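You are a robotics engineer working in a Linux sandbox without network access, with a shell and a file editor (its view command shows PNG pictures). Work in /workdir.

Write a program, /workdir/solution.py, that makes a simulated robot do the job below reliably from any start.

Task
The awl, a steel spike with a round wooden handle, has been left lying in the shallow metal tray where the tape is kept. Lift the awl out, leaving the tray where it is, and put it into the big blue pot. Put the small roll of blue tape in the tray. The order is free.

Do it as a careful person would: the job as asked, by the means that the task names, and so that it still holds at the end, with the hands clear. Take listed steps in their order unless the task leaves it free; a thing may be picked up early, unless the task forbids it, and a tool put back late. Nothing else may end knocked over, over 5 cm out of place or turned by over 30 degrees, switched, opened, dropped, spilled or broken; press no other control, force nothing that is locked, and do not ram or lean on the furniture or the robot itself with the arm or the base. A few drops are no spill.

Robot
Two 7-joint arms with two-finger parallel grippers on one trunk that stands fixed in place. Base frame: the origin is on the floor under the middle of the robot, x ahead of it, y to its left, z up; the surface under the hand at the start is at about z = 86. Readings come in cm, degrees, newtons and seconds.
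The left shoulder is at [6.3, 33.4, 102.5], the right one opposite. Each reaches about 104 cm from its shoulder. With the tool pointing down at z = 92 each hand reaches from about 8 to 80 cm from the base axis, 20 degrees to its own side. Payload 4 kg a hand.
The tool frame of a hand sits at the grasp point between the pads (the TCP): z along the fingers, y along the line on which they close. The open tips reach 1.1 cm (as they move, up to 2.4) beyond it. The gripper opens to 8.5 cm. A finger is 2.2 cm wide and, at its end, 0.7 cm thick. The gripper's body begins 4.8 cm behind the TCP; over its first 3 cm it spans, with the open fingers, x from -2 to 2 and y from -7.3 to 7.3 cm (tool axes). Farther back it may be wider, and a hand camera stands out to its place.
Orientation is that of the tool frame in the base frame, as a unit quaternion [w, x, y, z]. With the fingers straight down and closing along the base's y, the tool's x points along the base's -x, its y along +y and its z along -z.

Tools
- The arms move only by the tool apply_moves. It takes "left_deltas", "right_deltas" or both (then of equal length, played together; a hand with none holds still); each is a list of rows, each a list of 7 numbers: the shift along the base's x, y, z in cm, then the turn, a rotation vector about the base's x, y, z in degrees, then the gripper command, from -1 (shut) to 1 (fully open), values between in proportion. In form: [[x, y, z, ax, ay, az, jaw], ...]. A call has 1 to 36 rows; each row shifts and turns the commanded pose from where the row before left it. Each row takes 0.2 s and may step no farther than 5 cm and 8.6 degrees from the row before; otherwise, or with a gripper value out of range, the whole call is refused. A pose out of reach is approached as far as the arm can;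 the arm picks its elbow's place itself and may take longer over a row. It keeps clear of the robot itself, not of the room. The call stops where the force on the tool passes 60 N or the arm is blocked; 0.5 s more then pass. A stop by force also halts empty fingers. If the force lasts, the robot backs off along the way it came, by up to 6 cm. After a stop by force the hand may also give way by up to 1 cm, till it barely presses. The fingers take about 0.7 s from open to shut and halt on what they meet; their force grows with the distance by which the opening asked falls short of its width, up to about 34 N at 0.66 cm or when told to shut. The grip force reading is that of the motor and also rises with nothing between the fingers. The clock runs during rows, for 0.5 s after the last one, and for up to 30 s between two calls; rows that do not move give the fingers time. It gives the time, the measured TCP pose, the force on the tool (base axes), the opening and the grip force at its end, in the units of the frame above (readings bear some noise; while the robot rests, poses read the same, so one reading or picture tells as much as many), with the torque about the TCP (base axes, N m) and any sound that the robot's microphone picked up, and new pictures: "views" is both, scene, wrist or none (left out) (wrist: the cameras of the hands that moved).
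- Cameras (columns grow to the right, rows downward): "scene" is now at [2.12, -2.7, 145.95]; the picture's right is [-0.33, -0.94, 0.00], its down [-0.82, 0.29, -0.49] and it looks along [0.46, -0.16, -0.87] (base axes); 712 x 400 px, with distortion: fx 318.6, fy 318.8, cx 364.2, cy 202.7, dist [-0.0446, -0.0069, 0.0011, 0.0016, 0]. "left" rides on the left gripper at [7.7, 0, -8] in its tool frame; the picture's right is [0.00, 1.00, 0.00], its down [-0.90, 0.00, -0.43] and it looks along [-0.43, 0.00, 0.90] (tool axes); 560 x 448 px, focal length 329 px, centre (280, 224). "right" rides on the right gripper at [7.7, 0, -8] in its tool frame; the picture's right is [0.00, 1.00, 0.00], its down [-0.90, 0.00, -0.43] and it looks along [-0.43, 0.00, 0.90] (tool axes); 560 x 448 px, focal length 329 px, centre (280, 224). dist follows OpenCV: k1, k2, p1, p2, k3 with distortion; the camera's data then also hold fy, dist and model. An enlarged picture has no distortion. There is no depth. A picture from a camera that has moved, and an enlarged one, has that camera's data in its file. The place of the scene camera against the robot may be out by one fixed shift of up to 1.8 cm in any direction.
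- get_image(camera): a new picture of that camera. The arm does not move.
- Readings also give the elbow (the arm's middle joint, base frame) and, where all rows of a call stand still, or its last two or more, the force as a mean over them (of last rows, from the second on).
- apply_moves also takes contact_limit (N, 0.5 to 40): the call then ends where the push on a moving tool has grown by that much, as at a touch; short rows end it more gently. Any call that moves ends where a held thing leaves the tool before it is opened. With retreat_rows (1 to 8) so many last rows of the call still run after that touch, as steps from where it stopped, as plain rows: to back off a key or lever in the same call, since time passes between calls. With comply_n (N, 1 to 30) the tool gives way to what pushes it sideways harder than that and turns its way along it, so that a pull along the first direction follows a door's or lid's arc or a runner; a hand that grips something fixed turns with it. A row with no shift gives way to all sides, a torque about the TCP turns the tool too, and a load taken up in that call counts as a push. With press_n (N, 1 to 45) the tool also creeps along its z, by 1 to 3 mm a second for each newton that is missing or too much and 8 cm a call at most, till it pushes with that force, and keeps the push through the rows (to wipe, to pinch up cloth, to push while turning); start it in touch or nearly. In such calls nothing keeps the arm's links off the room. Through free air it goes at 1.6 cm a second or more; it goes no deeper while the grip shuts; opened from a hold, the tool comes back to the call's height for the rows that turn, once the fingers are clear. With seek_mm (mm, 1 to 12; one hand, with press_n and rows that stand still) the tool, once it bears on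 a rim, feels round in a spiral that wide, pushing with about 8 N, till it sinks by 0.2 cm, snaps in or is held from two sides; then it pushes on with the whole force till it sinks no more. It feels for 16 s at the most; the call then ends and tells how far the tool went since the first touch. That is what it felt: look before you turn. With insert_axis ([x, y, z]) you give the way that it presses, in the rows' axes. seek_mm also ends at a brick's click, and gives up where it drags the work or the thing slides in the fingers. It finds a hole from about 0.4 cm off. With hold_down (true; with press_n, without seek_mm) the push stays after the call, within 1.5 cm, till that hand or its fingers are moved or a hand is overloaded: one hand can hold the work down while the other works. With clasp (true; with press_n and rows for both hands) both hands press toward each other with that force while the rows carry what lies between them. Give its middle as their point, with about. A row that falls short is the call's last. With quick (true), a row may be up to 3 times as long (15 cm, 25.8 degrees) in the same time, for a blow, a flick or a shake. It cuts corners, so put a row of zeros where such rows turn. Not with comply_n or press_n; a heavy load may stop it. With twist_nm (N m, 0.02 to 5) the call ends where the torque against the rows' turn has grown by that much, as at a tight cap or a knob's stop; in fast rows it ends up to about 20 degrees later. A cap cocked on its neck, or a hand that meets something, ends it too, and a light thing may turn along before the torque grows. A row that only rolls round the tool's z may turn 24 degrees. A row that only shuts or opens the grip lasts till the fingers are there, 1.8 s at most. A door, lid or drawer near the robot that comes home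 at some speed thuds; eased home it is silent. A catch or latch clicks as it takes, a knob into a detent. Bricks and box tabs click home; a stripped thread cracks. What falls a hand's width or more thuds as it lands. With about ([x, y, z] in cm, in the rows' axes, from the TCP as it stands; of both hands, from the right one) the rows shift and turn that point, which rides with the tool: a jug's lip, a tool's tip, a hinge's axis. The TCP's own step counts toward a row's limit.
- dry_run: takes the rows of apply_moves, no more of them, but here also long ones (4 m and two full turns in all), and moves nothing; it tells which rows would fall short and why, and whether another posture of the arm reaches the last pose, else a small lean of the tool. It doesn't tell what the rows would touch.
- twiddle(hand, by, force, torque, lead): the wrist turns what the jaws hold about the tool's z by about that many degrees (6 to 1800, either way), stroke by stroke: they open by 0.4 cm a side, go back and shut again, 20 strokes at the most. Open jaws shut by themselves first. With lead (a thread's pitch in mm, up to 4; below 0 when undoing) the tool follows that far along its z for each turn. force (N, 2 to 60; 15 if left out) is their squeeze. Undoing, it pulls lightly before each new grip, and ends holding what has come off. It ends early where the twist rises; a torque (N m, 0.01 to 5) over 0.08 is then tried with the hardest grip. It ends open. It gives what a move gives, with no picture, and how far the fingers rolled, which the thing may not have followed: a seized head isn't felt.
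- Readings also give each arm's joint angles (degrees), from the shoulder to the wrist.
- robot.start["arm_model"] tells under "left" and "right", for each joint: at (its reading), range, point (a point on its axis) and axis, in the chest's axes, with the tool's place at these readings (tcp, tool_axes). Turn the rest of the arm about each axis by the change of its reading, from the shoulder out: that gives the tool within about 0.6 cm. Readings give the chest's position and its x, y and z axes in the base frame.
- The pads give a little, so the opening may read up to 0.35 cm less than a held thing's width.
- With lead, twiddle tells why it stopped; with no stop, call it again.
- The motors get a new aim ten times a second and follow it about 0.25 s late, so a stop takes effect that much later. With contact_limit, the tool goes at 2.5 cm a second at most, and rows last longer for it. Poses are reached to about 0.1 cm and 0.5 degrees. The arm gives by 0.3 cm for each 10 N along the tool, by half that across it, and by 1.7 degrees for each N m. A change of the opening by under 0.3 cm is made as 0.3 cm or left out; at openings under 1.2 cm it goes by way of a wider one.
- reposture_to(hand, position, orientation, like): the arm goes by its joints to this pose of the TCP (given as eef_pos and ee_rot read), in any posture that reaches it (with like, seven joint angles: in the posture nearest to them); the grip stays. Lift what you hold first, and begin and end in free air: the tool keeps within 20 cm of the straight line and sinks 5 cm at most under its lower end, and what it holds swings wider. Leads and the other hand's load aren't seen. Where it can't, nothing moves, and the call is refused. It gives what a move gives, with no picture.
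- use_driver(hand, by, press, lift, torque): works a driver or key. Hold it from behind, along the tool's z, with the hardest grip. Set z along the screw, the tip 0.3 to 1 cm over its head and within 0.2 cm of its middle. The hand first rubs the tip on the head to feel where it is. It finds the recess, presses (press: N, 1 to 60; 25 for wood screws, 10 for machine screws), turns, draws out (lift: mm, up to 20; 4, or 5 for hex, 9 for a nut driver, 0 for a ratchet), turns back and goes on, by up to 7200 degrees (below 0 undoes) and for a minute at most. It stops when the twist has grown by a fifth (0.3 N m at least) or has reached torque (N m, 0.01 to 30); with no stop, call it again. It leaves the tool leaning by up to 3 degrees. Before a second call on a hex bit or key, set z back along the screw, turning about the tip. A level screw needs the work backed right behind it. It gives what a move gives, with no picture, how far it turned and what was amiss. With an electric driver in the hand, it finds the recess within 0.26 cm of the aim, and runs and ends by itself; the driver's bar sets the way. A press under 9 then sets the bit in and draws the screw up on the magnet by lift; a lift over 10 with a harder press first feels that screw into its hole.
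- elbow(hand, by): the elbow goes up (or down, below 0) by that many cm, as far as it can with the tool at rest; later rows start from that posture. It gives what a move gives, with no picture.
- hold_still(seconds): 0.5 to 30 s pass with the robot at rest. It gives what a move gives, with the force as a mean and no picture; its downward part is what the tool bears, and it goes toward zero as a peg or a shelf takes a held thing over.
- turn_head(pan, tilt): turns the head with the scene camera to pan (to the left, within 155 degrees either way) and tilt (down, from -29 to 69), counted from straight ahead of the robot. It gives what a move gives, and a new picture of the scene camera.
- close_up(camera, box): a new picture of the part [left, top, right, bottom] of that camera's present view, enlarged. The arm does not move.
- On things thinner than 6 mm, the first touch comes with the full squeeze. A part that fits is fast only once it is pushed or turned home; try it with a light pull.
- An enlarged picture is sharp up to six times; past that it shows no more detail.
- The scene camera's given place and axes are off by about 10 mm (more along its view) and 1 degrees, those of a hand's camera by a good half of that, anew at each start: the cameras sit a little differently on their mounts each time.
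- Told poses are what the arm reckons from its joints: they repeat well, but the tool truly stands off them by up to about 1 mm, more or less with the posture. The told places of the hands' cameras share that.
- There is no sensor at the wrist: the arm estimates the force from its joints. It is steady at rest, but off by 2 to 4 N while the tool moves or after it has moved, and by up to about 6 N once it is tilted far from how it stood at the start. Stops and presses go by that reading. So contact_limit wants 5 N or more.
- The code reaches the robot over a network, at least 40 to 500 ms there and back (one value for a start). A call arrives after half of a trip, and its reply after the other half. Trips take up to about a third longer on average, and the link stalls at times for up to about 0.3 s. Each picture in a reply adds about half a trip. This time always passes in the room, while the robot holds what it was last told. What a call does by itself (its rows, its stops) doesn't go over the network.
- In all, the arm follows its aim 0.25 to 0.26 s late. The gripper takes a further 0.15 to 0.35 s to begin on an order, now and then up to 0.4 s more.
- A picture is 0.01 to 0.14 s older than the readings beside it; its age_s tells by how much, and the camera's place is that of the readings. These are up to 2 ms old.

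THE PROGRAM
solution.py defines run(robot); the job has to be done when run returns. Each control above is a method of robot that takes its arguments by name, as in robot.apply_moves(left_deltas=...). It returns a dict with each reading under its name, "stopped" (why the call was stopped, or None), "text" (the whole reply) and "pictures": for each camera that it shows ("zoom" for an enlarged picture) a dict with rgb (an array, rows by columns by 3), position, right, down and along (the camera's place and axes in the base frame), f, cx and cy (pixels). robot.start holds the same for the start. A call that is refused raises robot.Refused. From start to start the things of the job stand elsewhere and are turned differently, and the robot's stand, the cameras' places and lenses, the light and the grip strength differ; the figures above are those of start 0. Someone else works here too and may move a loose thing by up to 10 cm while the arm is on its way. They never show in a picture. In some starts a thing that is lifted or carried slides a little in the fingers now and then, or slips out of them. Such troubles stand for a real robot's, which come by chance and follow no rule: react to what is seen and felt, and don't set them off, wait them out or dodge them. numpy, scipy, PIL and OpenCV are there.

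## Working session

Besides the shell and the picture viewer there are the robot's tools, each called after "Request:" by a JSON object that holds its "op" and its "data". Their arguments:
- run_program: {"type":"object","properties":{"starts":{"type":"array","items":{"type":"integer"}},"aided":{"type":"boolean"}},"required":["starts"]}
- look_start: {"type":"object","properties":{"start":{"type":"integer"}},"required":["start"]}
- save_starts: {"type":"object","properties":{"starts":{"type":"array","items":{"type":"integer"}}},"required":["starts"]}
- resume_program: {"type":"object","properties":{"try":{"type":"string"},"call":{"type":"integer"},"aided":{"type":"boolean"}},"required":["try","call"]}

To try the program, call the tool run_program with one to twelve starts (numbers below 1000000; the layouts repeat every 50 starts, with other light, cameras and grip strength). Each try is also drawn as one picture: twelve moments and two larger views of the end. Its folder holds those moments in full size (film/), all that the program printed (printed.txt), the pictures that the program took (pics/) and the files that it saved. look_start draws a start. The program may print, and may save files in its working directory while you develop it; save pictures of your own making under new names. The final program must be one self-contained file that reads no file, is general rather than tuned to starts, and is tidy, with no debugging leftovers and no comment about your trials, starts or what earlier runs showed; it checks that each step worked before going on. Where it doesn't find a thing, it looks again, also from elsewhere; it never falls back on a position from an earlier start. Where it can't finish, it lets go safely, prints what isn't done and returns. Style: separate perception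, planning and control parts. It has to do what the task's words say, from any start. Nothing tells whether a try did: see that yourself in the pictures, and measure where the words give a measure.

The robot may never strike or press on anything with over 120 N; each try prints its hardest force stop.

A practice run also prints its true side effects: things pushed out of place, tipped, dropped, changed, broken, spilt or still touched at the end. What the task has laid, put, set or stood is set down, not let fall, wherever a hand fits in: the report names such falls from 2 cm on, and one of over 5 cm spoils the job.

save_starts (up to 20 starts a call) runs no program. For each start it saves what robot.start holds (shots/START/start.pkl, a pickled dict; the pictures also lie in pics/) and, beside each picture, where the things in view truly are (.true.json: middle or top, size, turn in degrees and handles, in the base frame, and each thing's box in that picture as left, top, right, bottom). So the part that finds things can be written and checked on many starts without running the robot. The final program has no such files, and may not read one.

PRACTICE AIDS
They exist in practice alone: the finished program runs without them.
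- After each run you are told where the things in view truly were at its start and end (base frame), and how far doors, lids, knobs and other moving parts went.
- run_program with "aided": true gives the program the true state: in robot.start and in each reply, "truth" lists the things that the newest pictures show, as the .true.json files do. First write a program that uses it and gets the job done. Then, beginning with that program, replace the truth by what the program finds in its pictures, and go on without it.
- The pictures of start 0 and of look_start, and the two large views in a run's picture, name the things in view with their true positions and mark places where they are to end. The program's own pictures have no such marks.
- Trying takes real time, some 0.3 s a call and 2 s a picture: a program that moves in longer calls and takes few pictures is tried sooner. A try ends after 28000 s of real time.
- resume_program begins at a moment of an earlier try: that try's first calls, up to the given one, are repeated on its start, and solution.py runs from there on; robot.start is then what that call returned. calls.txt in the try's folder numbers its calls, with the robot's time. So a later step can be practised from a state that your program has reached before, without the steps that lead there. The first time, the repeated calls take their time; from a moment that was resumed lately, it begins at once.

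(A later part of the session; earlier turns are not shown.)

```bash
cd /workdir && cat src/a_common.py src/b_perception.py
```

```text
"""Lift the awl out of the tray, stand it in the blue pot, and lay the blue tape in the tray.

Parts: geometry and models, perception, planning, control, and the job itself.
Lengths are in cm and angles in degrees, in the robot's base frame unless said otherwise.
"""
from collections import namedtuple
from copy import copy
from functools import lru_cache
from itertools import combinations, product

import cv2
import numpy as np
from scipy.optimize import least_squares
from scipy.spatial import ConvexHull
from scipy.spatial.transform import Rotation

# ======================================================================================
# Geometry and models
# ======================================================================================

UP = np.array([0.0, 0.0, 1.0])
TOOL_DOWN = np.diag([-1.0, 1.0, -1.0])
NOMINAL_BENCH_Z = 86.0
WORKSPACE = ((10.0, 78.0), (-66.0, 66.0))

POT_RADIUS, POT_FOOT_RADIUS, POT_HEIGHT, POT_WALL, POT_FLOOR = 5.78, 5.08, 10.0, 0.35, 0.6
TRAY_HALF, TRAY_CORNER, TRAY_HEIGHT, TRAY_WALL, TRAY_FLOOR = (6.0, 4.25), 1.45, 2.2, 0.3, 0.4
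TAPE_RADIUS, TAPE_CORE_RADIUS, TAPE_HEIGHT = 3.1, 2.05, 1.9
# The awl's frame sits where its handle is gripped; x runs along the awl to the point.
AWL_POINT, AWL_FERRULE, AWL_BUTT, AWL_RADIUS = 10.8, 4.9, -2.6, 1.3
AWL_HANDLE = ((AWL_FERRULE, 0.68), (3.8, 0.68), (0.25, AWL_RADIUS), (-1.8, 1.19), (AWL_BUTT, 0.6))  # x, radius
AWL_SPIKE = ((AWL_POINT, 0.03), (8.0, 0.16), (AWL_FERRULE + 0.01, 0.2))
FULL_OPENING = 8.5


def unit(v):
    return np.asarray(v, float) / np.linalg.norm(v)


def wrap(angle):
    return (angle + 180.0) % 360.0 - 180.0


def azimuth(v):
    return float(np.degrees(np.arctan2(v[1], v[0])))


def heading(angle):
    return np.array([np.cos(np.radians(angle)), np.sin(np.radians(angle)), 0.0])


def angle_between(a, b):
    return float(np.degrees(np.arctan2(np.linalg.norm(np.cross(a, b)), np.dot(a, b))))


def turn(rotation_vector):
    return Rotation.from_rotvec(rotation_vector, degrees=True).as_matrix()


def turn_vector(matrix):
    return Rotation.from_matrix(matrix).as_rotvec(degrees=True)


def swing(a, b):
    """The shortest rotation vector that takes direction a to direction b."""
    axis = np.cross(a, b)
    return axis / max(np.linalg.norm(axis), 1e-9) * angle_between(a, b)


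def flat_distance(a, b):
    return float(np.linalg.norm((a - b)[:2]))


class Pose(namedtuple("Pose", "p R")):
    """A place p and a rotation matrix R."""

    def apply(self, points):
        return np.asarray(points, float) @ self.R.T + self.p

    def local(self, points):
        return (np.asarray(points, float) - self.p) @ self.R

    def then(self, inner):
        return Pose(self.apply(inner.p), self.R @ inner.R)

    def inverse(self):
        return Pose(-self.p @ self.R, self.R.T)

    def shifted(self, shift):
        return Pose(self.p + shift, self.R)

    def is_near(self, other, distance, angle):
        return np.linalg.norm(self.p - other.p) < distance and np.linalg.norm(turn_vector(self.R @ other.R.T)) < angle


def upright(x, y, z, yaw=0.0):
    return Pose(np.array([x, y, z], float), turn(yaw * UP))


def awl_pose(grip_point, yaw, rise):
    """The awl with its point towards azimuth yaw and raised by the angle rise."""
    return Pose(np.asarray(grip_point, float), turn(yaw * UP) @ turn([0.0, -rise, 0.0]))


def pointing_down(point, yaw):
    """The tool with its fingers straight down; its camera lies on the side opposite to azimuth yaw."""
    return Pose(np.asarray(point, float), turn(yaw * UP) @ TOOL_DOWN)


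def lean_and_yaw(tool):
    """Split the tool's orientation into a yaw about the vertical and, after it, a lean (a rotation vector)."""
    lean = swing(-UP, tool.R[:, 2])
    return lean, azimuth(-(turn(-lean) @ tool.R)[:, 0])


def ring(radius, z, count=72):
    a = np.linspace(0.0, 2.0 * np.pi, count, endpoint=False)
    return np.column_stack([radius * np.cos(a), radius * np.sin(a), np.full(count, z)])


def tray_ring(grow=0.0):
    points = ring(TRAY_CORNER + grow, TRAY_HEIGHT - 0.1, 40) @ turn(4.5 * UP).T
    points[:, :2] += np.sign(points[:, :2]) * (np.array(TRAY_HALF) - TRAY_CORNER)
    return points


def densely(loop, spacing=0.3):
    """Points all along a closed polygon."""
    return np.vstack([np.linspace(a, b, int(np.linalg.norm(b - a) / spacing) + 1, endpoint=False)
                      for a, b in zip(loop, np.roll(loop, -1, axis=0))])


POT_POINTS = np.vstack([ring(POT_RADIUS, POT_HEIGHT), ring(POT_FOOT_RADIUS, 0.1)])
TAPE_POINTS = np.vstack([ring(TAPE_RADIUS, z * TAPE_HEIGHT) for z in (-0.5, 0.5)])
HANDLE_POINTS, WOOD_POINTS, FERRULE_POINTS, SPIKE_POINTS = (
    np.vstack([ring(r, x, 36)[:, [2, 0, 1]] for x, r in profile])
    for profile in (AWL_HANDLE, AWL_HANDLE[1:], AWL_HANDLE[:2], AWL_SPIKE))
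SPIKE_AXIS = np.outer(np.linspace(AWL_FERRULE + 0.4, AWL_POINT, 16), [1.0, 0.0, 0.0])
SURFACES = {
    "pot": np.vstack([ring(r - inset, z) for r, z in np.linspace((POT_FOOT_RADIUS, 0.0), (POT_RADIUS, POT_HEIGHT), 9)
                      for inset in (0.0, POT_WALL)]),
    "tray": np.vstack([densely(tray_ring(grow)) * [1.0, 1.0, share]
                       for grow, share in ((0.0, 1.05), (-TRAY_WALL, 1.05), (0.0, 0.5), (-TRAY_WALL - 0.15, 0.5))]),
    "tape": np.vstack([TAPE_POINTS, TAPE_POINTS * [0.65, 0.65, 1.0]]),
    "awl": np.vstack([HANDLE_POINTS[::2], SPIKE_AXIS]),
}


def awl_width(x):
    """The width of the awl between pads that are centred x along it."""
    return 2.0 * float(np.interp(np.clip(0.25, x - 1.0, x + 1.0), *zip(*(AWL_SPIKE + AWL_HANDLE)[::-1])))


def finger_reach(opening):
    """How far the finger tips stand out beyond the grasp point."""
    return float(np.interp(opening, [0.0, 2.6, 3.6, 6.2, 7.3, 8.5], [2.4, 2.3, 2.25, 1.8, 1.45, 1.05]))


@lru_cache(maxsize=64)
def hand_parts(opening):
    """The hand as ten convex solids in the tool frame, eight corners each; the first six are the fingers."""
    def solid(*ends):
        return np.array([(x, y, z) for z, xs, ys in ends for x in xs for y in ys])

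    def block(zs, xs, ys):
        return solid((zs[0], xs, ys), (zs[1], xs, ys))

    w, tip = opening / 2.0, finger_reach(opening)
    finger = [block((tip, tip - 0.6), (-1.1, 1.1), (w, w + 0.7)),
              block((tip - 0.6, tip - 4.2), (-1.1, 1.1), (w, w + 1.3)),
              solid((tip - 4.2, (-1.4, 1.4), (w, w + 3.0)), (-7.8, (-2.0, 2.0), (0.6, 6.3 + 0.24 * w)))]
    body = [block((-4.7, -8.0), (-2.0, 2.0), (-4.4, 4.4)), block((-8.0, -34.0), (-5.5, 3.8), (-3.9, 3.9)),
            block((-8.0, -12.5), (3.8, 9.8), (-1.5, 1.5)), block((-12.5, -18.0), (3.8, 8.0), (-4.7, 4.7))]
    return np.array(finger + [part * [1.0, -1.0, 1.0] for part in finger] + body)


# ======================================================================================
# Perception
# ======================================================================================

MAP_SCALE = 5.0  # pixels per cm in top-down maps
Contour = namedtuple("Contour", "points normals image contrast line", defaults=[0.0])  # line: a line's half width
Edges = namedtuple("Edges", "view contour search pixels found seen")
Fit = namedtuple("Fit", "pose support seen")  # seen: the share of the outline in view; support: of that, on edges


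class Camera:
    """What has been learnt of one camera: the error of its mount and the bench's colour in it."""

    def __init__(self, doubt):
        self.spread = doubt * np.array([0.4, 0.4, 0.5, 0.7, 0.7, 0.7])
        self.mount = np.zeros(6)
        self.bench_colour = None


class View:
    """One picture with its geometry and its colour maps; screens are the robot's parts that block the view."""

    def __init__(self, picture, camera, bench_z, screens):
        self.camera = camera
        axes = np.column_stack([picture["right"], picture["down"], picture["along"]])
        self.told = Pose(np.array(picture["position"], float), Rotation.from_matrix(axes).as_matrix())
        self.focal = np.array([picture["f"], picture.get("fy", picture["f"])])
        self.centre = np.array([picture["cx"], picture["cy"]]) - 0.5
        self.distortion = np.array(picture.get("dist", np.zeros(5)), float)
        self.rgb = cv2.GaussianBlur(np.asarray(picture["rgb"], np.float32), (0, 0), 0.7)
        self.frame = np.pad(np.ones(np.subtract(self.rgb.shape[:2], 6), np.float32), 3)
        self.clear = self.frame.copy()
        for corners in screens:
            self.hide(corners)
        if camera.bench_colour is None:
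            grid = TopView(WORKSPACE, bench_z)
            colours = grid.read(self, self.rgb)[grid.read(self, self.clear) > 0.99]
            warmth = colours[:, 0] - colours[:, 2]
            camera.bench_colour = np.median(colours[warmth >= np.percentile(warmth, 60)], axis=0)
        balanced = self.rgb / camera.bench_colour.astype(np.float32)
        red, green, blue = np.moveaxis(balanced, 2, 0)
        logs = np.log(balanced + 0.06)
        self.colours = 2.0 * logs - logs.mean(2, keepdims=True)  # hue counts double
        self.blueness = logs[..., 2] - logs[..., 0]  # 0 on the bench, 0.5 on steel, 1.4 on blue
        self.blue = (self.blueness > 0.9) & (green > 1.2 * red)
        self.steeliness = np.where(self.blue, np.float32(0.3), np.clip(self.blueness, -0.1, 0.8))
        self.greyness = -np.abs(self.blueness - 0.55)
        self.lightness = np.log((red + green + blue) / 3.0 + 0.1)
        self.slopes = np.hypot(*np.gradient(cv2.GaussianBlur(self.lightness, (0, 0), 1.5)))
        self.woodiness = np.minimum(1.2 * red - 0.7 * blue - 0.5, 0.55) - np.minimum(self.blueness, 0.9)

    @property
    def eye(self):
        return self.told.then(Pose(self.camera.mount[:3], turn(self.camera.mount[3:])))

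    def project(self, points):
        local = self.eye.local(points)
        xy = np.clip(local[..., :2] / np.maximum(local[..., 2:], 1e-3), -1.8, 1.8)
        if self.distortion.any():
            k1, k2, p1, p2, k3 = self.distortion
            x, y, r2 = xy[..., 0], xy[..., 1], np.minimum((xy ** 2).sum(-1), 2.5)
            xy = xy * (1 + r2 * (k1 + r2 * (k2 + r2 * k3)))[..., None] + np.stack(
                [2 * p1 * x * y + p2 * (r2 + 2 * x * x), p1 * (r2 + 2 * y * y) + 2 * p2 * x * y], -1)
        return xy * self.focal + self.centre

    def at_height(self, pixels, z):
        """Where the rays of these pixels meet the level z."""
        xy = (np.asarray(pixels, float).reshape(-1, 2) - self.centre) / self.focal
        if self.distortion.any():
            xy = cv2.undistortPoints(xy[:, None], np.eye(3), self.distortion)[:, 0]
        eye = self.eye
        rays = np.column_stack([xy, np.ones(len(xy))]) @ eye.R.T
        return eye.p + rays * ((z - eye.p[2]) / np.minimum(rays[:, 2:], -1e-3))

    def region(self, points, margin=0):
        """The mask of the pixels that a convex thing covers."""
        mask = np.zeros(self.clear.shape, np.uint8)
        hull = cv2.convexHull(np.round(self.project(points)).astype(np.int32))
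        cv2.fillConvexPoly(mask, hull, 1)
        if margin:
            cv2.polylines(mask, [hull], True, 1, 2 * margin)
        return mask > 0

    def hide(self, points):
        """Mark what lies behind a convex thing as not to be seen."""
        self.clear[self.region(points, 4)] = 0.0

    def unscreened(self):
        """This view with nothing hidden, for a thing that lies in front of the screens."""
        view = copy(self)
        view.clear = self.frame
        return view

    def faces(self, point):
        """Whether a point lies in the picture or within 4 cm of it."""
        local, half = self.eye.local(point), np.array(self.clear.shape[::-1]) / 2.0
        middle, reach = local[2] * (half - self.centre) / self.focal, local[2] * half / self.focal
        return local[2] > 4.0 and bool(np.all(np.abs(local[:2] - middle) < reach + 4.0))

    def scale_at(self, point):
        return self.focal[0] / np.linalg.norm(point - self.eye.p)


def sample(image, pixels):
    return cv2.remap(image, pixels.astype(np.float32), None, cv2.INTER_LINEAR)


class TopView:
    """A level grid over the bench; rows run along x and columns along y."""

    def __init__(self, bounds, z):
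        xs, ys = (np.arange(low, high, 1.0 / MAP_SCALE) for low, high in bounds)
        self.points = np.stack([*np.meshgrid(xs, ys, indexing="ij"), np.full((len(xs), len(ys)), z)], -1)

    def read(self, view, image):
        blur = 0.4 * view.scale_at(np.array([*view.eye.p[:2], self.points[0, 0, 2]])) / MAP_SCALE
        return sample(cv2.GaussianBlur(image, (0, 0), blur), view.project(self.points))


def around(point, reach):
    return (point[0] - reach, point[0] + reach), (point[1] - reach, point[1] + reach)


def in_workspace(point):
    return all(low <= value <= high for value, (low, high) in zip(point, WORKSPACE))


# ---- Calibration of the hand cameras on the grain of the bench ------------------------

def bench_matches(views, bench_z, search):
    """Pixels that show the same spot of bare bench in two views, for each pair of views."""
    grid, half, step = TopView(WORKSPACE, bench_z), 11, 10
    reach = int(search * MAP_SCALE)
    maps = []
    for view in views:
        grey = np.log(grid.read(view, view.rgb.sum(2)) + 20.0)
        bare = grid.read(view, view.clear * (view.blueness < 0.45)) > 0.9
        usable = cv2.erode(bare.astype(np.uint8), np.ones((2 * half + 5,) * 2, np.uint8)) > 0
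        maps.append((cv2.GaussianBlur(grey, (0, 0), 0.8) - cv2.GaussianBlur(grey, (0, 0), 4.0), usable))
    matches, edge = [], half + reach
    for i, j in combinations(range(len(views)), 2):
        (first, usable_first), (second, usable_second) = maps[i], maps[j]
        here, there = [], []
        for r, c in np.argwhere((usable_first & usable_second)[edge:-edge:step, edge:-edge:step]) * step + edge:
            score = cv2.matchTemplate(second[r - edge:r + edge + 1, c - edge:c + edge + 1],
                                      first[r - half:r + half + 1, c - half:c + half + 1], cv2.TM_CCOEFF_NORMED)
            a, b = np.unravel_index(score.argmax(), score.shape)
            if score[a, b] > 0.65 and 0 < min(a, b) and max(a, b) < 2 * reach:
                peak = a + peak_offset(*score[a - 1:a + 2, b]), b + peak_offset(*score[a, b - 1:b + 2])
                here.append(grid.points[r, c])
                there.append(grid.points[r, c] + np.append(np.subtract(peak, reach), 0.0) / MAP_SCALE)
        if here:
            matches.append((views[i], views[i].project(here), views[j], views[j].project(there)))
    return matches


def peak_offset(before, top, after):
    return np.clip(0.5 * (before - after) / np.minimum(before - 2.0 * top + after, -1e-6), -0.5, 0.5)


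def calibrate(views):
    """Correct the cameras' mounts so that their views of the bench agree.

    Gives the bench's height and, for each camera, how many spots agree with another view.
    """
    cameras = list(dict.fromkeys(view.camera for view in views))
    spread = np.concatenate([camera.spread for camera in cameras] + [[0.15]])
< truncated lines 344-393 >
...ur.points))
    scale = min(view.scale_at(pose.p), 60.0)
    search, gap = max(3, round(reach * scale)), 2 + int((contour.line or 0.05) * scale)
    offsets = np.arange(-search - gap - 1, search + gap + 2)
    tracks = pixels[:, None] + offsets[:, None] * contour.normals[:, None]
    values, clear = sample(contour.image, tracks), sample(view.clear, tracks) > 0.99
    inner, middle, outer = values[:, :-2 * gap], values[:, gap:-gap], values[:, 2 * gap:]
    strength = fall(middle, np.maximum(inner, outer)) if contour.line else fall(inner, outer)
    clear = clear[:, :-2 * gap] & clear[:, 2 * gap:]
    offsets = offsets[gap:-gap]
    peaks = (strength[:, 1:-1] >= strength[:, :-2]) & (strength[:, 1:-1] >= strength[:, 2:]) & clear[:, 1:-1]
    merit = peaks * np.minimum(strength[:, 1:-1], 4.0 * contour.contrast) / (1.0 + (offsets[1:-1] / search) ** 2)
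    rows, best = np.arange(len(pixels)), merit.argmax(1) + 1
    shift = offsets[best] + peak_offset(*(strength[rows, best + k] for k in (-1, 0, 1)))
    found = (merit.max(1) > 0) & (strength[rows, best] > contour.contrast)
    return Edges(view, contour, search, pixels + shift[:, None] * contour.normals, found, clear[:, search + 1])


def fit_outline(views, contours_of, place, spread, reach):
    """Refine the pose place(0) until its contours lie on edges in all the views that show it.

    spread is how far each of place's arguments is expected to go, reach how far off (cm) the edges may be.
    """
    spread = np.array(spread, float)
    values = np.zeros(len(spread))
    views = [view for view in views if view.faces(place(values).p)]
    if not views:
        return Fit(place(values), 0.0, 0.0)

    def misses(values):
        pose = place(values)
        return np.concatenate([((e.view.project(pose.apply(e.contour.points)) - e.pixels) * e.contour.normals).sum(1)
                               for e in edges])

    def per_point(value_of):
        return np.concatenate([np.broadcast_to(value_of(e), len(e.pixels)) for e in edges])

    for share in (1.0, 0.7, 0.45, 0.25, 0.12, 0.0):
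        pose = place(values)
        edges = [find_edges(view, pose, contour, share * reach)
                 for view in views for contour in contours_of(view, pose)]
        found, search = per_point(lambda e: e.found), per_point(lambda e: e.search)
        for _ in range(3):
            miss = misses(values)
            slopes = np.column_stack([(misses(values + step) - miss) / 0.01 for step in 0.01 * np.diag(spread)])
            weight = 0.25 * found / (1.0 + (miss / (0.3 * search)) ** 2)
            values = values - spread * np.linalg.solve(slopes.T @ (weight[:, None] * slopes) + np.eye(len(spread)),
                                                       slopes.T @ (weight * miss) + values / spread)
    seen = per_point(lambda e: e.seen)
    agree = found & seen & (np.abs(misses(values)) < per_point(lambda e: 1.2 + 0.06 * e.view.scale_at(pose.p)))
    best_seen = max(seen[per_point(lambda e: e.view is view)].mean() for view in views)
    return Fit(place(values), agree.sum() / max(seen.sum(), 1), best_seen)


def best_fit(fits, support, seen):
    fits = [fit for fit in fits if fit.support >= support and fit.seen >= seen and in_workspace(fit.pose.p)]
    return max(fits, key=lambda fit: fit.support * fit.seen ** 0.25, default=None)


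def box(x0, x1, y0, y1):
    return np.array([(x0, y0), (x1, y0), (x1, y1), (x0, y1)])


def sweep(grid, layers, yaws, count):
    """The best few (point, yaw, score) for a pattern on a top view.

    Each layer is (map, plus, minus, full): the map's mean over the polygon plus should exceed that over
    the rest of the polygon minus by full. The layers' scores are multiplied.
    """
    size = int(12.0 * MAP_SCALE)

    def cover(polygon, yaw):
        corners = (np.array(polygon) @ turn(yaw * UP)[:2, :2].T)[:, ::-1] * MAP_SCALE + size
        kernel = np.zeros((2 * size + 1,) * 2, np.uint8)
        return cv2.fillPoly(kernel, [np.round(corners * 16).astype(np.int32)], 1, shift=4) > 0

    scores = np.ones((len(yaws), *grid.points.shape[:2]), np.float32)
    for (k, yaw), (image, plus, minus, full) in product(enumerate(yaws), layers):
        inside = cover(plus, yaw)
        outside = cover(minus, yaw) & ~inside
        kernel = (inside / inside.sum() - outside / outside.sum()).astype(np.float32)
        scores[k] *= np.maximum(cv2.filter2D(image, -1, kernel) / full, 0.02)
    top, hits = scores.max(0), []
    for _ in range(count):
        r, c = np.unravel_index(top.argmax(), top.shape)
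        hits.append((grid.points[r, c], yaws[scores[:, r, c].argmax()], float(top[r, c])))
        top[np.linalg.norm(grid.points - grid.points[r, c], axis=2) < 2.5] = 0.0
    return hits


# ---- The four things ---------------------------------------------------------------------

def blue_patches(views, height, least_area, most_area):
    """The middles of the blue patches whose size (cm^2) suits a thing at this height."""
    middles = []
    for view in views:
        mask = cv2.morphologyEx((view.blue & (view.clear > 0)).astype(np.uint8), cv2.MORPH_OPEN, np.ones((2, 2)))
        for border in cv2.findContours(mask, cv2.RETR_EXTERNAL, cv2.CHAIN_APPROX_SIMPLE)[0]:
            moments = cv2.moments(cv2.convexHull(border))
            if moments["m00"] > 30:
                middle = view.at_height(np.array([moments["m10"], moments["m01"]]) / moments["m00"], height)[0]
                if in_workspace(middle) and least_area < moments["m00"] / view.scale_at(middle) ** 2 < most_area:
                    middles.append((view, middle))
    return middles


def is_blue(views, points, share):
    masks = [(view, view.region(points) & (view.clear > 0)) for view in views if view.faces(points.mean(0))]
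    return sum(view.blue[mask].sum() for view, mask in masks) > share * sum(mask.sum() for _, mask in masks)


def pot_contours(view, pose):
    return [Contour(*outline(view, pose, POT_POINTS, 120), view.blueness, 0.25)]


def find_pot(views, bench_z, expected):
    guesses = [middle for _, middle in blue_patches(views, bench_z + 0.6 * POT_HEIGHT, 25.0, 600.0)]
    fits = [fit_outline(views, pot_contours, lambda v: upright(*(guess[:2] + v), bench_z), (3.0, 3.0), 3.0)
            for guess in guesses + ([expected.p] if expected else [])]
    return best_fit([fit for fit in fits if is_blue(views, fit.pose.apply(POT_POINTS), 0.5)], 0.6, 0.25)


def wood_in_pot(view, pot):
    """The area (cm^2) of wood that shows in the pot's mouth."""
    mouth = pot.apply(ring(POT_RADIUS - 0.6, POT_HEIGHT))
    if not view.faces(mouth.mean(0)):
        return 0.0
    wood = view.region(mouth) & (view.clear > 0) & (view.blueness < 0.35) & (view.lightness > -1.0)
    return wood.sum() / view.scale_at(mouth.mean(0)) ** 2


def hide_behind_pot(view, pot):
    """Mark what the pot's near wall covers as not to be seen."""
    mouth = view.region(pot.apply(ring(POT_RADIUS - POT_WALL, POT_HEIGHT)))
    view.clear[view.region(pot.apply(POT_POINTS)) & ~mouth] = 0.0


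def tape_contours(view, pose):
    facing = 1.0 if pose.local(view.eye.p)[2] > 0 else -1.0
    core = ring(TAPE_CORE_RADIUS, facing * TAPE_HEIGHT / 2.0)
    return [Contour(*outline(view, pose, TAPE_POINTS), view.blueness, 0.3),
            Contour(*outline(view, pose, core, 50), -view.blueness, 0.3)]


def refit_tape(views, pose, spread, reach):
    """The tape's pose near the given one; spread is three shifts and two tilts in its own frame."""
    fit = fit_outline(views, tape_contours, lambda v: pose.then(Pose(v[:3], turn([v[3], v[4], 0.0]))), spread, reach)
    return fit if is_blue(views, fit.pose.apply(TAPE_POINTS), 0.15) else fit._replace(support=0.0)


def find_tape(views, bench_z, expected):
    """The tape lying flat or, failing that, leaning on something or standing on its edge."""
    patches = blue_patches(views, bench_z + TAPE_HEIGHT / 2.0, 8.0, 110.0)
    guesses = [upright(*middle) for _, middle in patches] + ([expected] if expected else [])
    fits = [refit_tape(views, guess, (2.0, 2.0, 0.4, 4.0, 4.0), 1.5) for guess in guesses]
    if not best_fit(fits, 0.8, 0.45):
        for (view, middle), tilt, side in product(patches, (30.0, 85.0), range(0, 360, 60)):
            centre = view.at_height(view.project(middle), bench_z + 1.0 + 2.2 * np.sin(np.radians(tilt)))[0]
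            fits.append(refit_tape(views, Pose(centre, turn(tilt * heading(side))), (2, 2, 1, 15, 15), 1.2))
    return best_fit(fits, 0.7, 0.45)


def tray_contours(view, pose):
    """The rim as a light line, and as the border of the steel where it hides the outer wall."""
    points, normals = outline(view, pose, tray_ring(), 100)
    wall = ((view.project(pose.apply(points * [0.96, 0.95, 0.0])) - view.project(pose.apply(points))) * normals).sum(1)
    bare = wall <= max(2.0, wall.min())
    return [Contour(points[bare], normals[bare], view.steeliness, 0.1),
            Contour(*outline(view, pose, tray_ring(-0.12), 70), view.lightness, 0.06, 0.12)]


def tray_candidates(view, bench_z, bounds):
    grid = TopView(bounds, bench_z + TRAY_HEIGHT)
    steel = grid.read(view, np.minimum(view.steeliness, 0.45) * view.clear)
    a, b = TRAY_HALF
    sides = [(box(1 - a, a - 1, b - 0.6, b), box(1 - a, a - 1, b + 0.8, b + 1.6)),
             (box(a - 0.6, a, 1 - b, b - 1), box(a + 0.8, a + 1.6, 1 - b, b - 1))]
    layers = [(steel, sign * inner, sign * outer, 0.3) for inner, outer in sides for sign in (1, -1)]
    hits = sweep(grid, layers, np.arange(0.0, 180.0, 7.5), 3)
    return [upright(*point[:2], bench_z, yaw) for point, yaw, score in hits if score > 0.02]


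def find_tray(views, bench_z, expected):
    def refit(pose):
        return fit_outline(views, tray_contours, lambda v: pose.then(upright(v[0], v[1], 0.0, v[2])), (1, 1, 5), 0.5)

    fits = [refit(expected)] if expected else []
    if not best_fit(fits, 0.68, 0.4):
        bounds = around(expected.p, 22.0) if expected else WORKSPACE
        fits += [refit(pose) for view in views for pose in tray_candidates(view, bench_z, bounds)]
    return best_fit(fits, 0.55, 0.4)


def awl_contours(view, pose):
    """The borders of the awl's parts as changes of colour, the handle's also as that of wood, the spike as a line."""
    def border(piece, count, *others):
        return uncovered(view, pose, Contour(*outline(view, pose, piece, count), view.colours, 0.2), *others)

    along = np.diff(view.project(pose.apply(SPIKE_AXIS[[0, -1]])), axis=0)[0] + 1e-6
    across = np.tile(unit([along[1], -along[0]]), (len(SPIKE_AXIS), 1))
    handle = [border(WOOD_POINTS, 64, FERRULE_POINTS), border(FERRULE_POINTS, 20, WOOD_POINTS)]
    spike = [border(SPIKE_POINTS, 40, FERRULE_POINTS, WOOD_POINTS),
             uncovered(view, pose, Contour(SPIKE_AXIS, across, view.greyness, 0.06, 0.25), FERRULE_POINTS, WOOD_POINTS)]
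    wood = [contour._replace(image=view.woodiness, contrast=0.15) for contour in handle]
    return [contour for contour in handle + spike + wood if len(contour.points)]


def refit_awl(views, pose, spread, reach):
    """The awl's pose near the given one; spread is three shifts in its own frame, then yaw and rise."""
    return fit_outline(views, awl_contours, lambda v: pose.then(awl_pose(v[:3], v[3], v[4])), spread, reach)


def awl_candidates(view, bench_z, bounds):
    """Places that look like a wooden handle with a steel spike."""
    grid = TopView(bounds, bench_z + AWL_RADIUS + 0.3)
    handle = [(x, r) for x, r in AWL_HANDLE] + [(x, -r) for x, r in AWL_HANDLE[::-1]]
    wood = grid.read(view, np.clip(view.woodiness, -0.3, 0.8) * view.clear)
    steel = grid.read(view, np.clip(view.blueness, -0.2, 0.7) * view.clear)
    ridge = cv2.dilate(cv2.morphologyEx(steel, cv2.MORPH_TOPHAT, np.ones((5, 5))), np.ones((3, 3)))
    spike = (AWL_FERRULE + 1.0, AWL_POINT - 0.5)
    layers = [(wood, handle, box(AWL_BUTT - 1.0, AWL_FERRULE + 1.5, -2.0, 2.0), 0.5),
              (ridge, box(*spike, -0.25, 0.25), box(*spike, -1.4, 1.4), 0.1)]
    hits = sweep(grid, layers, np.arange(0.0, 360.0, 6.0), 3)
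    return [awl_pose(point, yaw, 2.0) for point, yaw, score in hits if score > 0.15]


def find_awl(views, bench_z, expected):
    """The awl lying in the tray or on the bench, in the nearest view only: from afar its edges mislead."""
    view = min(views, key=lambda view: view.eye.p[2])

    def best_of(poses):
        return best_fit([refit_awl([view], pose, (1.0, 1.0, 0.4, 6.0, 8.0), 0.6) for pose in poses], 0.73, 0.6)

    return (expected and best_of([expected])) or best_of(awl_candidates(view, bench_z, WORKSPACE))


def roughness(views, points):
    """How strong the edges are at these points of the bench: low where it is bare."""
    values = [0.0]
    for view in views:
        if view.faces(points.mean(0)):
            scale, pixels = view.scale_at(points.mean(0)), view.project(points)[None]
            seen = sample(view.clear, pixels) > 0.99
            slopes = sample(view.slopes, pixels) * scale
            values.append(float(np.mean(slopes * seen)))
    return max(values)


def find_in_hand(head_view, hand_view, name, expected):
    """The pose of a held thing, which may have slid or pivoted between the pads."""
    def refit(slide, sag, pivot):
        guess = expected.then(Pose(np.array([slide, 0.0, -sag]), turn([0.0, pivot, 0.0])))
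        if name == "awl":
            return refit_awl([head_view, hand_view.unscreened()], guess, (0.6, 0.15, 0.3, 1.5, 8.0), 0.6)
        return refit_tape([head_view, hand_view], guess, (1.0, 0.15, 0.6, 2.0, 10.0), 0.8)

    changes = product((0.0, 1.0), (0.0, 1.2), range(-40, 61, 10))
    return best_fit([refit(0.0, 0.0, 0.0)], 0.88, 0.4) or best_fit((refit(*change) for change in changes), 0.7, 0.4)


class World:
    """Where the things of the job were last seen."""

    FINDERS = {"pot": find_pot, "tray": find_tray, "tape": find_tape, "awl": find_awl}

    def __init__(self, bench_z):
        self.bench_z = bench_z
        self.poses = dict.fromkeys(self.FINDERS)

    def observe(self, name, views):
        fit = self.FINDERS[name](views, self.bench_z, self.poses[name])
        if fit:
            self.poses[name] = fit.pose
        return fit is not None

    def sees_awl_in_pot(self, views):
        return self.observe("pot", views) and max(wood_in_pot(view, self.poses["pot"]) for view in views) > 2.0

    def over_tray(self, points, grow=0.0):
        return np.all(np.abs(self.poses["tray"].local(points)[..., :2]) < np.array(TRAY_HALF) + grow, axis=-1)

    def floor_under(self, points):
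        return self.bench_z + TRAY_FLOOR * self.over_tray(points)

    def sees_tape_in_tray(self, views):
        self.observe("tray", views)
        if not self.observe("tape", views):
            return False
        tape = self.poses["tape"]
        flat = abs(tape.R[2, 2]) > np.cos(np.radians(10.0))
        return bool(flat and self.over_tray(tape.p, 0.3 - TAPE_RADIUS)
                    and tape.p[2] < self.floor_under(tape.p) + TAPE_HEIGHT / 2.0 + 0.7)
```

```bash
cd /workdir && sed -n 150,225p src/b_perception.py
```

```text
            if score[a, b] > 0.65 and 0 < min(a, b) and max(a, b) < 2 * reach:
                peak = a + peak_offset(*score[a - 1:a + 2, b]), b + peak_offset(*score[a, b - 1:b + 2])
                here.append(grid.points[r, c])
                there.append(grid.points[r, c] + np.append(np.subtract(peak, reach), 0.0) / MAP_SCALE)
        if here:
            matches.append((views[i], views[i].project(here), views[j], views[j].project(there)))
    return matches


def peak_offset(before, top, after):
    return np.clip(0.5 * (before - after) / np.minimum(before - 2.0 * top + after, -1e-6), -0.5, 0.5)


def calibrate(views):
    """Correct the cameras' mounts so that their views of the bench agree.

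    Gives the bench's height and, for each camera, how many spots agree with another view.
    """
    cameras = list(dict.fromkeys(view.camera for view in views))
    spread = np.concatenate([camera.spread for camera in cameras] + [[0.15]])
    values = np.zeros(len(spread))

    def gaps(values):
        for k, camera in enumerate(cameras):
            camera.mount = values[6 * k:6 * k + 6].copy()
        z = NOMINAL_BENCH_Z + values[-1]
        return [(a.at_height(pa, z) - b.at_height(pb, z))[:, :2] for a, pa, b, pb in matches]

    for search, tolerance in ((5.0, 0.5), (1.0, 0.1)):
        matches = bench_matches(views, NOMINAL_BENCH_Z + values[-1], search)
        values = least_squares(lambda v: np.concatenate([gap.ravel() / tolerance for gap in gaps(v)] + [v / spread]),
                               values, loss="cauchy", x_scale=spread).x
    agreeing = dict.fromkeys(cameras, 0)
    for gap, (a, _, b, _) in zip(gaps(values), matches):
        for camera in {a.camera, b.camera}:
            agreeing[camera] += int((np.linalg.norm(gap, axis=1) < 0.15).sum())
    return NOMINAL_BENCH_Z + values[-1], agreeing


# ---- Fitting a thing's outline to the edges in a picture --------------------------------

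def outline(view, pose, points, count=80):
    """Evenly spaced points of a convex thing's outline (in its own frame), with their outward normals."""
    pixels = view.project(pose.apply(points))
    order = cv2.convexHull(pixels.astype(np.float32), returnPoints=False)[:, 0]
    order = np.append(order, order[0])
    sides = np.diff(pixels[order], axis=0)
    lengths = np.maximum(np.linalg.norm(sides, axis=1), 1e-6)
    ends = np.cumsum(lengths)
    along = (np.arange(count) + 0.5) / count * ends[-1]
    k = np.searchsorted(ends, along)
    share = ((ends[k] - along) / lengths[k])[:, None]
    normals = sides[k][:, ::-1] * [1.0, -1.0] / lengths[k, None]
    return share * points[order[k]] + (1.0 - share) * points[order[k + 1]], normals


def uncovered(view, pose, contour, *pieces):
    """The part of a contour that these convex pieces of the same thing leave in view."""
    hulls = [cv2.convexHull(view.project(pose.apply(piece)).astype(np.float32)) for piece in pieces]
    keep = [all(cv2.pointPolygonTest(hull, pixel, False) < 0 for hull in hulls)
            for pixel in view.project(pose.apply(contour.points)).tolist()]
    return contour._replace(points=contour.points[keep], normals=contour.normals[keep])


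def find_edges(view, pose, contour, reach):
    """Search across a contour for the fall in its image (in a colour image: any change) or for a line's ridge."""
    def fall(a, b):
        return np.linalg.norm(a - b, axis=2) if a.ndim == 3 else a - b

    pixels = view.project(pose.apply(contour.points))
    scale = min(view.scale_at(pose.p), 60.0)
    search, gap = max(3, round(reach * scale)), 2 + int((contour.line or 0.05) * scale)
    offsets = np.arange(-search - gap - 1, search + gap + 2)
    tracks = pixels[:, None] + offsets[:, None] * contour.normals[:, None]
    values, clear = sample(contour.image, tracks), sample(view.clear, tracks) > 0.99
    inner, middle, outer = values[:, :-2 * gap], values[:, gap:-gap], values[:, 2 * gap:]
```

```bash
cd /workdir && cat src/c_planning.py src/d_control.py
```

```text
# ======================================================================================
# Planning
# ======================================================================================

LOOK_HEIGHT = 17.0  # of the TCP over the bench, to look and to travel: the fingers clear the pot
HOVER_HEIGHT = 3.5  # over a grasp, for the last look
CARRY_HEIGHT = 4.8
FLOOR_GAP = 0.15  # left under the finger tips
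RELEASE_SLACK = 1.0
MOST_STRAIN = 8.0
Grasp = namedtuple("Grasp", "cost tool opening width hold")  # hold: the thing's pose in the tool frame
Placing = namedtuple("Placing", "cost thing tool stages")  # stages: the shifts from which, in turn, it is approached


class ArmModel:
    """One arm with its elbow straight over the line from shoulder to wrist."""

    def __init__(self, start, side):
        model = start["arm_model"][side]
        points = np.array(model["point"])
        self.sign = 1.0 if side == "left" else -1.0
        self.shoulder = np.array([*points[0, :2], points[1, 2]]) + start["chest position"]
        self.upper, self.fore, self.hand = np.linalg.norm(np.diff([*points[[1, 3, 5]], model["tcp"]], axis=0), axis=1)
        self.limits = np.array(model["range"])

    def wrist(self, tool):
        return tool.p - self.hand * tool.R[:, 2] - self.shoulder

    def joints(self, tool):
        wrist = self.wrist(tool)
        span, upper, fore = np.linalg.norm(wrist), self.upper, self.fore
        bend, lift = np.degrees(np.arccos(np.clip([(span ** 2 - upper ** 2 - fore ** 2) / (2 * upper * fore),
                                                   (span ** 2 + upper ** 2 - fore ** 2) / (2 * upper * span)], -1, 1)))
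        pitch = angle_between(UP, wrist) - lift
        R = (turn(azimuth(wrist) * UP) @ turn([0.0, pitch + bend, 0.0])).T @ tool.R * [-1.0, -1.0, 1.0]
        roll, flex, spin = azimuth(R[:, 2]), angle_between(UP, R[:, 2]), azimuth([-R[2, 0], R[2, 1]])
        return np.array([-self.sign * azimuth(wrist), pitch, 0.0, bend, self.sign * roll, flex, self.sign * spin])

    def strain(self, tool):
        """0 for an easy pose; it grows near the joints' limits, the shoulder's axis, full reach and the other arm."""
        joints, wrist = self.joints(tool), self.wrist(tool)
        across = max(-self.sign * tool.p[1], -self.sign * (wrist + self.shoulder)[1])
        room = np.minimum(joints - self.limits[:, 0], self.limits[:, 1] - joints) / [60, 40, 40, 30, 60, 25, 60]
        room = np.append(room, [(np.linalg.norm(wrist[:2]) - 10.0) / 15.0,
                                (self.upper + self.fore - np.linalg.norm(wrist)) / 3.0, (22.0 - across) / 10.0])
        return float(np.sum((2.0 * np.maximum(1.0 - room, 0.0)) ** 3) / 2.0)

    def unwound(self, tool):
        """The tool's lean and yaw, with the yaw counted so that the wrist can turn straight from one to another."""
        lean, yaw = lean_and_yaw(tool)
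        middle = azimuth(self.wrist(tool)) + 180.0 * self.sign
        return np.append(lean, middle + wrap(yaw - middle))

    def between(self, start, end, step, turn_step, about=(0.0, 0.0, 0.0)):
        """Poses up to end, in which the tool's point about goes straight."""
        first, change = self.unwound(start), self.unwound(end) - self.unwound(start)
        line = np.array([start.apply(about), end.apply(about)])
        length = np.linalg.norm(line[1] - line[0]) + np.radians(np.linalg.norm(change)) * np.linalg.norm(about)
        count = int(max(length / step, 1.15 * np.linalg.norm(change) / turn_step)) + 1
        poses = []
        for share in np.arange(1, count + 1) / count:
            angles = first + share * change
            R = turn(angles[:3]) @ turn(angles[3] * UP) @ TOOL_DOWN
            poses.append(Pose(line[0] + share * (line[1] - line[0]) - R @ about, R))
        return poses

    def easy_yaw(self, point):
        return azimuth(point - self.shoulder) + 130.0 * self.sign


@lru_cache(maxsize=None)
def hand_faces(opening):
    return np.array([ConvexHull(part, qhull_options="QJ").equations for part in hand_parts(opening)])


def clearance(tool, opening, cloud):
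    """How far the hand keeps from a cloud of points; below zero where it would strike them."""
    faces, points = hand_faces(round(opening, 1)), tool.local(cloud)
    points = points[np.all(np.abs(points[:, :2]) < 11.0, axis=1)]
    return float((faces[..., :3] @ points.T + faces[..., 3:]).max(1).min(initial=5.0))


def obstacles(world, without):
    return np.vstack([pose.apply(SURFACES[name]) for name, pose in world.poses.items() if pose and name != without])


def floor_gap(world, tool, opening):
    """The height of the hand's lowest corner over the bench or the tray's floor."""
    corners = tool.apply(hand_parts(round(opening, 1)))
    return float(np.min(corners[..., 2] - world.floor_under(corners)))


def settled(world, pose, height):
    """A thing's pose with its origin at this height over the floor, unless it clearly lies on something else."""
    gap = pose.p[2] - world.floor_under(pose.p) - height
    return pose.shifted(-gap * UP) if gap < 0.7 else pose


def tightness(room, wanted):
    """The cost of having less room than wanted."""
    return 3.0 * max(1.0 - room / wanted, 0.0) ** 2


def cheapest_first(options):
    return sorted(options, key=lambda option: option.cost)


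def look_pose(world, point, yaw, height=LOOK_HEIGHT):
    return pointing_down([*point[:2], world.bench_z + height], yaw)


def approach(world, tool):
    """The two poses over a grasp from which the thing is looked at."""
    return [look_pose(world, tool.p, lean_and_yaw(tool)[1]), tool.shifted(HOVER_HEIGHT * UP)]


def park_pose(model, bench_z):
    return pointing_down([30.0, 44.0 * model.sign, bench_z + 28.0], 130.0 * model.sign)


def calibration_poses(model, bench_z):
    poses = []
    for y, height, yaw, lean in ((24.0, 26.0, 50.0, 20.0), (28.0, 24.0, 140.0, -12.0)):
        tool = pointing_down([38.0, y * model.sign, bench_z + height], yaw * model.sign)
        poses.append(tool.then(Pose(np.zeros(3), turn([0.0, lean, 0.0]))))
    return poses


def grasp_of(world, model, thing, frame, width, slack, depth, cloud):
    """The grasp whose finger tips reach up to depth beyond the frame's origin, or None if it has no room."""
    tool = frame.shifted((depth - finger_reach(width)) * frame.R[:, 2])
    lack = max(FLOOR_GAP - floor_gap(world, tool, width), 0.0) / max(-frame.R[2, 2], 0.1)
    tool = tool.shifted(-lack * frame.R[:, 2])
    opening = min(width + 2.0 * slack, FULL_OPENING)
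    hold = tool.inverse().then(thing)
    off_centre = abs(hold.p[1])
    room = min(clearance(tool, opening, cloud), clearance(tool, width, cloud), (opening - width) / 2.0 - off_centre)
    if depth - lack < 0.25 or room < 0.05:
        return None
    strain = max(map(model.strain, [*approach(world, tool), tool]))
    cost = tightness(room, 1.0) + 2.0 * tightness(depth - lack, 1.0) + strain
    return Grasp(cost, tool, opening, width, hold.shifted([0.0, -hold.p[1], 0.0]))


def level_across(direction):
    return unit(np.cross(UP, direction))


def awl_grasps(world, model):
    """Ways to take the awl: best by its thick part, the hand leaning towards the butt; else nearer the ferrule."""
    awl, cloud = settled(world, world.poses["awl"], AWL_RADIUS), obstacles(world, "awl")
    along = awl.R[:, 0]
    level = Pose(awl.p, np.column_stack([along, level_across(along), np.cross(along, level_across(along))]))
    grasps = []
    stations, leans, rolls = (0.0, -1.0, 2.2, 4.3), (5.0, 18.0, -5.0), (0.0, -15.0, 15.0, -30.0, 30.0, -45.0, 45.0)
    for station, lean, roll, flip in product(stations, leans, rolls, (0.0, 180.0)):
        rolled = level.then(Pose(np.zeros(3), turn([roll, 0.0, 0.0])))
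        frame = rolled.then(Pose(np.array([station, 0.0, 0.0]), turn([0.0, -lean, 0.0]) @ turn(flip * UP) @ TOOL_DOWN))
        if model.strain(frame) > MOST_STRAIN:
            continue
        width = awl_width(station)
        for slack, bias in ((1.2, 0.0), (0.55, 0.0), (0.55, 0.2), (0.55, -0.2), (0.35, 0.0)):
            grasp = grasp_of(world, model, rolled, frame.shifted(bias * rolled.R[:, 1]), width, slack, 1.5, cloud)
            if grasp:
                oddness = (abs(lean - leans[0]) / 10.0 + abs(roll) / 20.0 + flip / 180.0
                           + 0.5 * abs(station) + 6.0 * (station > 1.0))
                grasps.append(grasp._replace(cost=grasp.cost + oddness))
    return grasps


def tape_grasps(world, model, views):
    """Ways to take the tape across its outside, the fingers coming down on bare bench."""
    tape, cloud = world.poses["tape"], obstacles(world, "tape")
    normal = tape.R[:, 2] * (1.0 if tape.R[2, 2] >= 0.0 else -1.0)
    tilt = swing(UP, normal) if angle_between(UP, normal) > 6.0 else np.zeros(3)
    footprint = np.array(list(product(np.linspace(-1.4, 1.4, 5), np.linspace(3.9, 6.0, 4), [0.0])))
    grasps = []
    for yaw, lean in product(range(0, 360, 15), (0.0, -10.0, 10.0, -25.0, 25.0, -45.0, 45.0)):
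        thing = Pose(tape.p, turn(tilt) @ turn(yaw * UP))
        frame = thing.then(Pose(np.zeros(3), turn([0.0, lean, 0.0]) @ TOOL_DOWN))
        slant = angle_between(-UP, frame.R[:, 2])
        if slant > 50.0 or model.strain(frame) > MOST_STRAIN:
            continue
        ground = upright(*tape.p[:2], world.bench_z, yaw)
        clutter = max(roughness(views, ground.apply(footprint * [1.0, side, 1.0])) for side in (1.0, -1.0))
        for slack in (1.15, 0.5):
            grasp = grasp_of(world, model, thing, frame, 2.0 * TAPE_RADIUS, slack, 1.2, cloud)
            if grasp:
                oddness = (slant + abs(lean)) / 15.0 + 8.0 * max(clutter - 0.15, 0.0)
                grasps.append(grasp._replace(cost=grasp.cost + oddness))
    return grasps


def spots_in_pot(pot, yaw_now):
    """The awl standing aslant, its point just over the floor and its butt close to the rim; as (cost, pose)."""
    for slant in (38.0, 32.0, 26.0):
        rest = awl_pose(np.zeros(3), 0.0, slant - 90.0)
        rest = rest.shifted(-rest.apply([AWL_POINT, 0.0, 0.0]))
        offset = -rest.apply(HANDLE_POINTS)[:, 0].min() - (POT_RADIUS - POT_WALL - 0.5)
        for yaw in range(0, 360, 15):
            yield (abs(wrap(yaw - yaw_now)) / 90.0 + (38.0 - slant) / 12.0,
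                   upright(*pot.p, yaw).then(rest.shifted([offset, 0.0, POT_FLOOR + 0.35])))


def spots_in_tray(tray, name):
    """The tape flat in the middle, or the awl lengthwise with its spike on the rim; as (cost, pose)."""
    if name == "tape":
        for yaw, skew in product((90.0, 270.0), (0.0, -15.0, 15.0)):
            yield abs(skew) / 10.0, tray.then(upright(0.0, 0.0, TRAY_FLOOR + TAPE_HEIGHT / 2.0, yaw + skew))
    else:
        for yaw in (0.0, 180.0):
            yield 0.0, tray.then(awl_pose((TRAY_FLOOR + AWL_RADIUS) * UP - heading(yaw), yaw, 7.2))


def placings(world, model, name, vessel, tool_now, hold, width):
    """Ways to set a held thing down in the pot or the tray that leave the opened hand room, cheapest first."""
    if vessel == "pot":
        spots = spots_in_pot(world.poses["pot"], azimuth(tool_now.then(hold).R[:, 0]))
    else:
        spots = spots_in_tray(world.poses["tray"], name)
    cloud, opening, found = obstacles(world, name), width + RELEASE_SLACK, []
    for cost, thing in spots:
        tool = thing.then(hold.inverse())
        strain = model.strain(tool)
        room = clearance(tool, opening, cloud) if strain < MOST_STRAIN else 0.0
        if room > 0.1 and floor_gap(world, tool, width) > -0.3:
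            stages = [3.5 * UP - heading(azimuth(thing.R[:, 0])), np.zeros(3)] if vessel == "pot" else [-0.15 * UP]
            found.append(Placing(cost + tightness(room, 0.8) + strain, thing, tool, stages))
    return cheapest_first(found)


def droop_arc(awl):
    """Where the point of a held awl would pass if it slid a little and swung down."""
    return [awl.p + (AWL_POINT + 0.7) * unit(direction) for direction in np.linspace(awl.R[:, 0], -UP, 7)]


def carrying_way(world, model, tool, name, hold, placing):
    """From here to straight above a placing: low, but wherever it nears the pot too high to catch on it."""
    load = np.vstack([hold.apply(SURFACES[name]), *hand_parts(FULL_OPENING)])
    end = placing.tool.shifted(placing.stages[0])
    lowest = load[end.apply(load)[:, 2].argmin()]
    end = end.shifted((world.bench_z + CARRY_HEIGHT - end.apply(lowest)[2]) * UP)
    pot, way = world.poses["pot"], []
    for pose in [tool] + model.between(tool, end, 2.0, 6.0, lowest):
        points = pose.apply(load)
        lift = max(world.bench_z + CARRY_HEIGHT - points[:, 2].min(), 0.0)
        if pot:
            points = pot.local(np.vstack([points, *(droop_arc(pose.then(hold)) if name == "awl" else [])]))
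            distance = np.maximum(np.linalg.norm(points[:, :2], axis=1) - POT_RADIUS - 2.0, 0.0)
            lift = max(lift, np.max(POT_HEIGHT + 1.0 - 2.0 * distance - points[:, 2]))
        way.append(pose.shifted(lift * UP))
    return way


# ======================================================================================
# Control
# ======================================================================================

HEAD_HOME = (0.0, 52.0)
TOUCH_FORCE = 7.0
MOST_ROWS = 36
Load = namedtuple("Load", "name hold trail")  # hold: its pose in the tool frame; trail: the tool's way since the grasp


class Setback(Exception):
    """A step did not work."""


class Rig:
    """The robot, its latest readings and its cameras."""

    def __init__(self, robot):
        self.robot, self.readings = robot, dict(robot.start)
        self.bench_z = NOMINAL_BENCH_Z
        self.cameras = {"scene": Camera(3.0), "left": Camera(1.0), "right": Camera(1.0)}
        self.arms = {side: Arm(self, side) for side in ("left", "right")}

    def call(self, control, **arguments):
        try:
            reply = getattr(self.robot, control)(**arguments)
        except self.robot.Refused as refusal:
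            raise Setback(f"{control} was refused: {refusal}") from refusal
        self.readings.update(reply)
        return reply

    def view(self, name, reply):
        if name in self.arms:
            screens = self.arms[name].solids[:6]
        else:
            screens = np.concatenate([arm.solids for arm in self.arms.values()])
        return View(reply["pictures"].get("zoom") or reply["pictures"][name], self.cameras[name], self.bench_z, screens)

    def look(self, *names):
        return [self.view(name, self.call("get_image", camera=name)) for name in names]

    def zoom(self, head_view, point, reach):
        """An enlarged head view of what lies within reach of a point."""
        half, size = reach * head_view.scale_at(point), np.array(head_view.clear.shape[::-1])
        middle = np.clip(head_view.project(point), half, size - half)
        box = [int(edge) for edge in (*(middle - half), *(middle + half))]
        return self.view("scene", self.call("close_up", camera="scene", box=box))

    def turn_head(self, pan, tilt):
        return self.view("scene", self.call("turn_head", pan=pan, tilt=tilt))


class Arm:
    """One arm: every motion is checked, and a failed one raises Setback."""

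    def __init__(self, rig, side):
        self.rig, self.side = rig, side
        self.model = ArmModel(rig.readings, side)
        self.asked_opening = FULL_OPENING
        self.load = None

    @property
    def tool(self):
        w, x, y, z = self.rig.readings[f"{self.side}_ee_rot"]
        place = np.array(self.rig.readings[f"{self.side}_eef_pos"], float)
        return Pose(place, Rotation.from_quat([x, y, z, w]).as_matrix())

    @property
    def opening(self):
        return float(self.rig.readings[f"{self.side}_gripper_width"])

    @property
    def yaw(self):
        return lean_and_yaw(self.tool)[1]

    @property
    def solids(self):
        return self.tool.apply(hand_parts(round(self.opening, 1)))

    def is_at(self, pose):
        return self.tool.is_near(pose, 0.6, 3.0)

    def rows(self, way, step, turn_step):
        poses = [self.tool]
        for pose in way:
            poses += self.model.between(poses[-1], pose, step, turn_step)
        jaw = 2.0 * self.asked_opening / FULL_OPENING - 1.0
        return [[*map(float, b.p - a.p), *map(float, turn_vector(b.R @ a.R.T)), jaw] for a, b in zip(poses, poses[1:])]

    def can_follow(self, way):
        rows = self.rows(way[::-(len(way) // 12 + 1)][::-1], 25.0, 45.0)[:MOST_ROWS]
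        return "fall short" not in self.rig.call("dry_run", **{f"{self.side}_deltas": rows})["text"]

    def play(self, rows, **options):
        """Play rows; tells whether they ran to their end. If the load is lost, the fingers open where they are."""
        width = self.opening
        for first in range(0, len(rows), MOST_ROWS):
            reply = self.rig.call("apply_moves", **{f"{self.side}_deltas": rows[first:first + MOST_ROWS]}, **options)
            if self.load and ("left the tool" in (reply["stopped"] or "") or self.opening < 0.6):
                name, self.load = self.load.name, None
                self.set_opening(width)
                raise Setback(f"the {name} slipped out of the fingers")
            if reply["stopped"]:
                return False
        return True

    def move(self, *way, step=3.0):
        finished = self.play(self.rows(way, step, 7.0))
        if self.load:
            self.load.trail.extend(way[:np.argmin([np.linalg.norm(pose.p - self.tool.p) for pose in way]) + 1])
        if not (finished and self.is_at(way[-1])):
            raise Setback(f"the {self.side} hand did not get where it was sent")

    def feel_towards(self, pose, step=0.4):
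        """Go gently to pose, stopping at a touch; gives how far short of it the hand ends."""
        self.play(self.rows([pose], step, 3.0), contact_limit=TOUCH_FORCE)
        return float(np.linalg.norm(pose.p - self.tool.p))

    def set_opening(self, opening):
        self.asked_opening = float(np.clip(opening, 0.0, FULL_OPENING))
        self.play([[0.0] * 6 + [2.0 * self.asked_opening / FULL_OPENING - 1.0]] * 3)

    def release(self, opening):
        self.load = None
        self.set_opening(opening)
        if self.opening < opening - 0.5:
            raise Setback("the fingers did not open")

    def put_back(self):
        """Take the load back along the way it came and set it down where it was."""
        origin, *trail = self.load.trail
        self.move(*trail[::-1], origin.shifted(2.5 * UP), step=2.0)
        self.feel_towards(origin)
        self.release(self.opening + RELEASE_SLACK)

    def reposture(self, pose):
        """Go by the joints to a high pose, with the elbow up and room to turn either way."""
        x, y, z, w = Rotation.from_matrix(pose.R).as_quat()
        self.rig.call("reposture_to", hand=self.side, position=pose.p.tolist(), orientation=[*map(float, (w, x, y, z))],
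                      like=self.model.joints(pose).tolist())
        if not self.is_at(pose):
            raise Setback(f"the {self.side} arm did not change its posture")

    def rise(self):
        """Come straight up out of whatever the hand is in, to the height of travel."""
        tool, height = self.tool, self.rig.bench_z + LOOK_HEIGHT
        if tool.p[2] < height - 0.5:
            clear = tool.shifted(min(4.0, height - tool.p[2]) * UP)
            self.move(clear, pointing_down([*tool.p[:2], height], self.yaw), step=2.0)

    def travel(self, pose):
        """Take the empty hand to a high pose, and open it on the way."""
        self.rise()
        self.asked_opening = FULL_OPENING
        if self.can_follow([pose]):
            self.move(pose, step=4.0)
        else:
            high = self.rig.bench_z + LOOK_HEIGHT + 8.0
            self.move(self.tool.shifted(max(high - self.tool.p[2], 0.0) * UP))
            self.reposture(pose.shifted(max(high - pose.p[2], 0.0) * UP))
            self.move(pose)

    @property
    def is_parked(self):
        return self.is_at(park_pose(self.model, self.rig.bench_z))

    def park(self):
        if not self.is_parked:
            self.travel(park_pose(self.model, self.rig.bench_z))
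```

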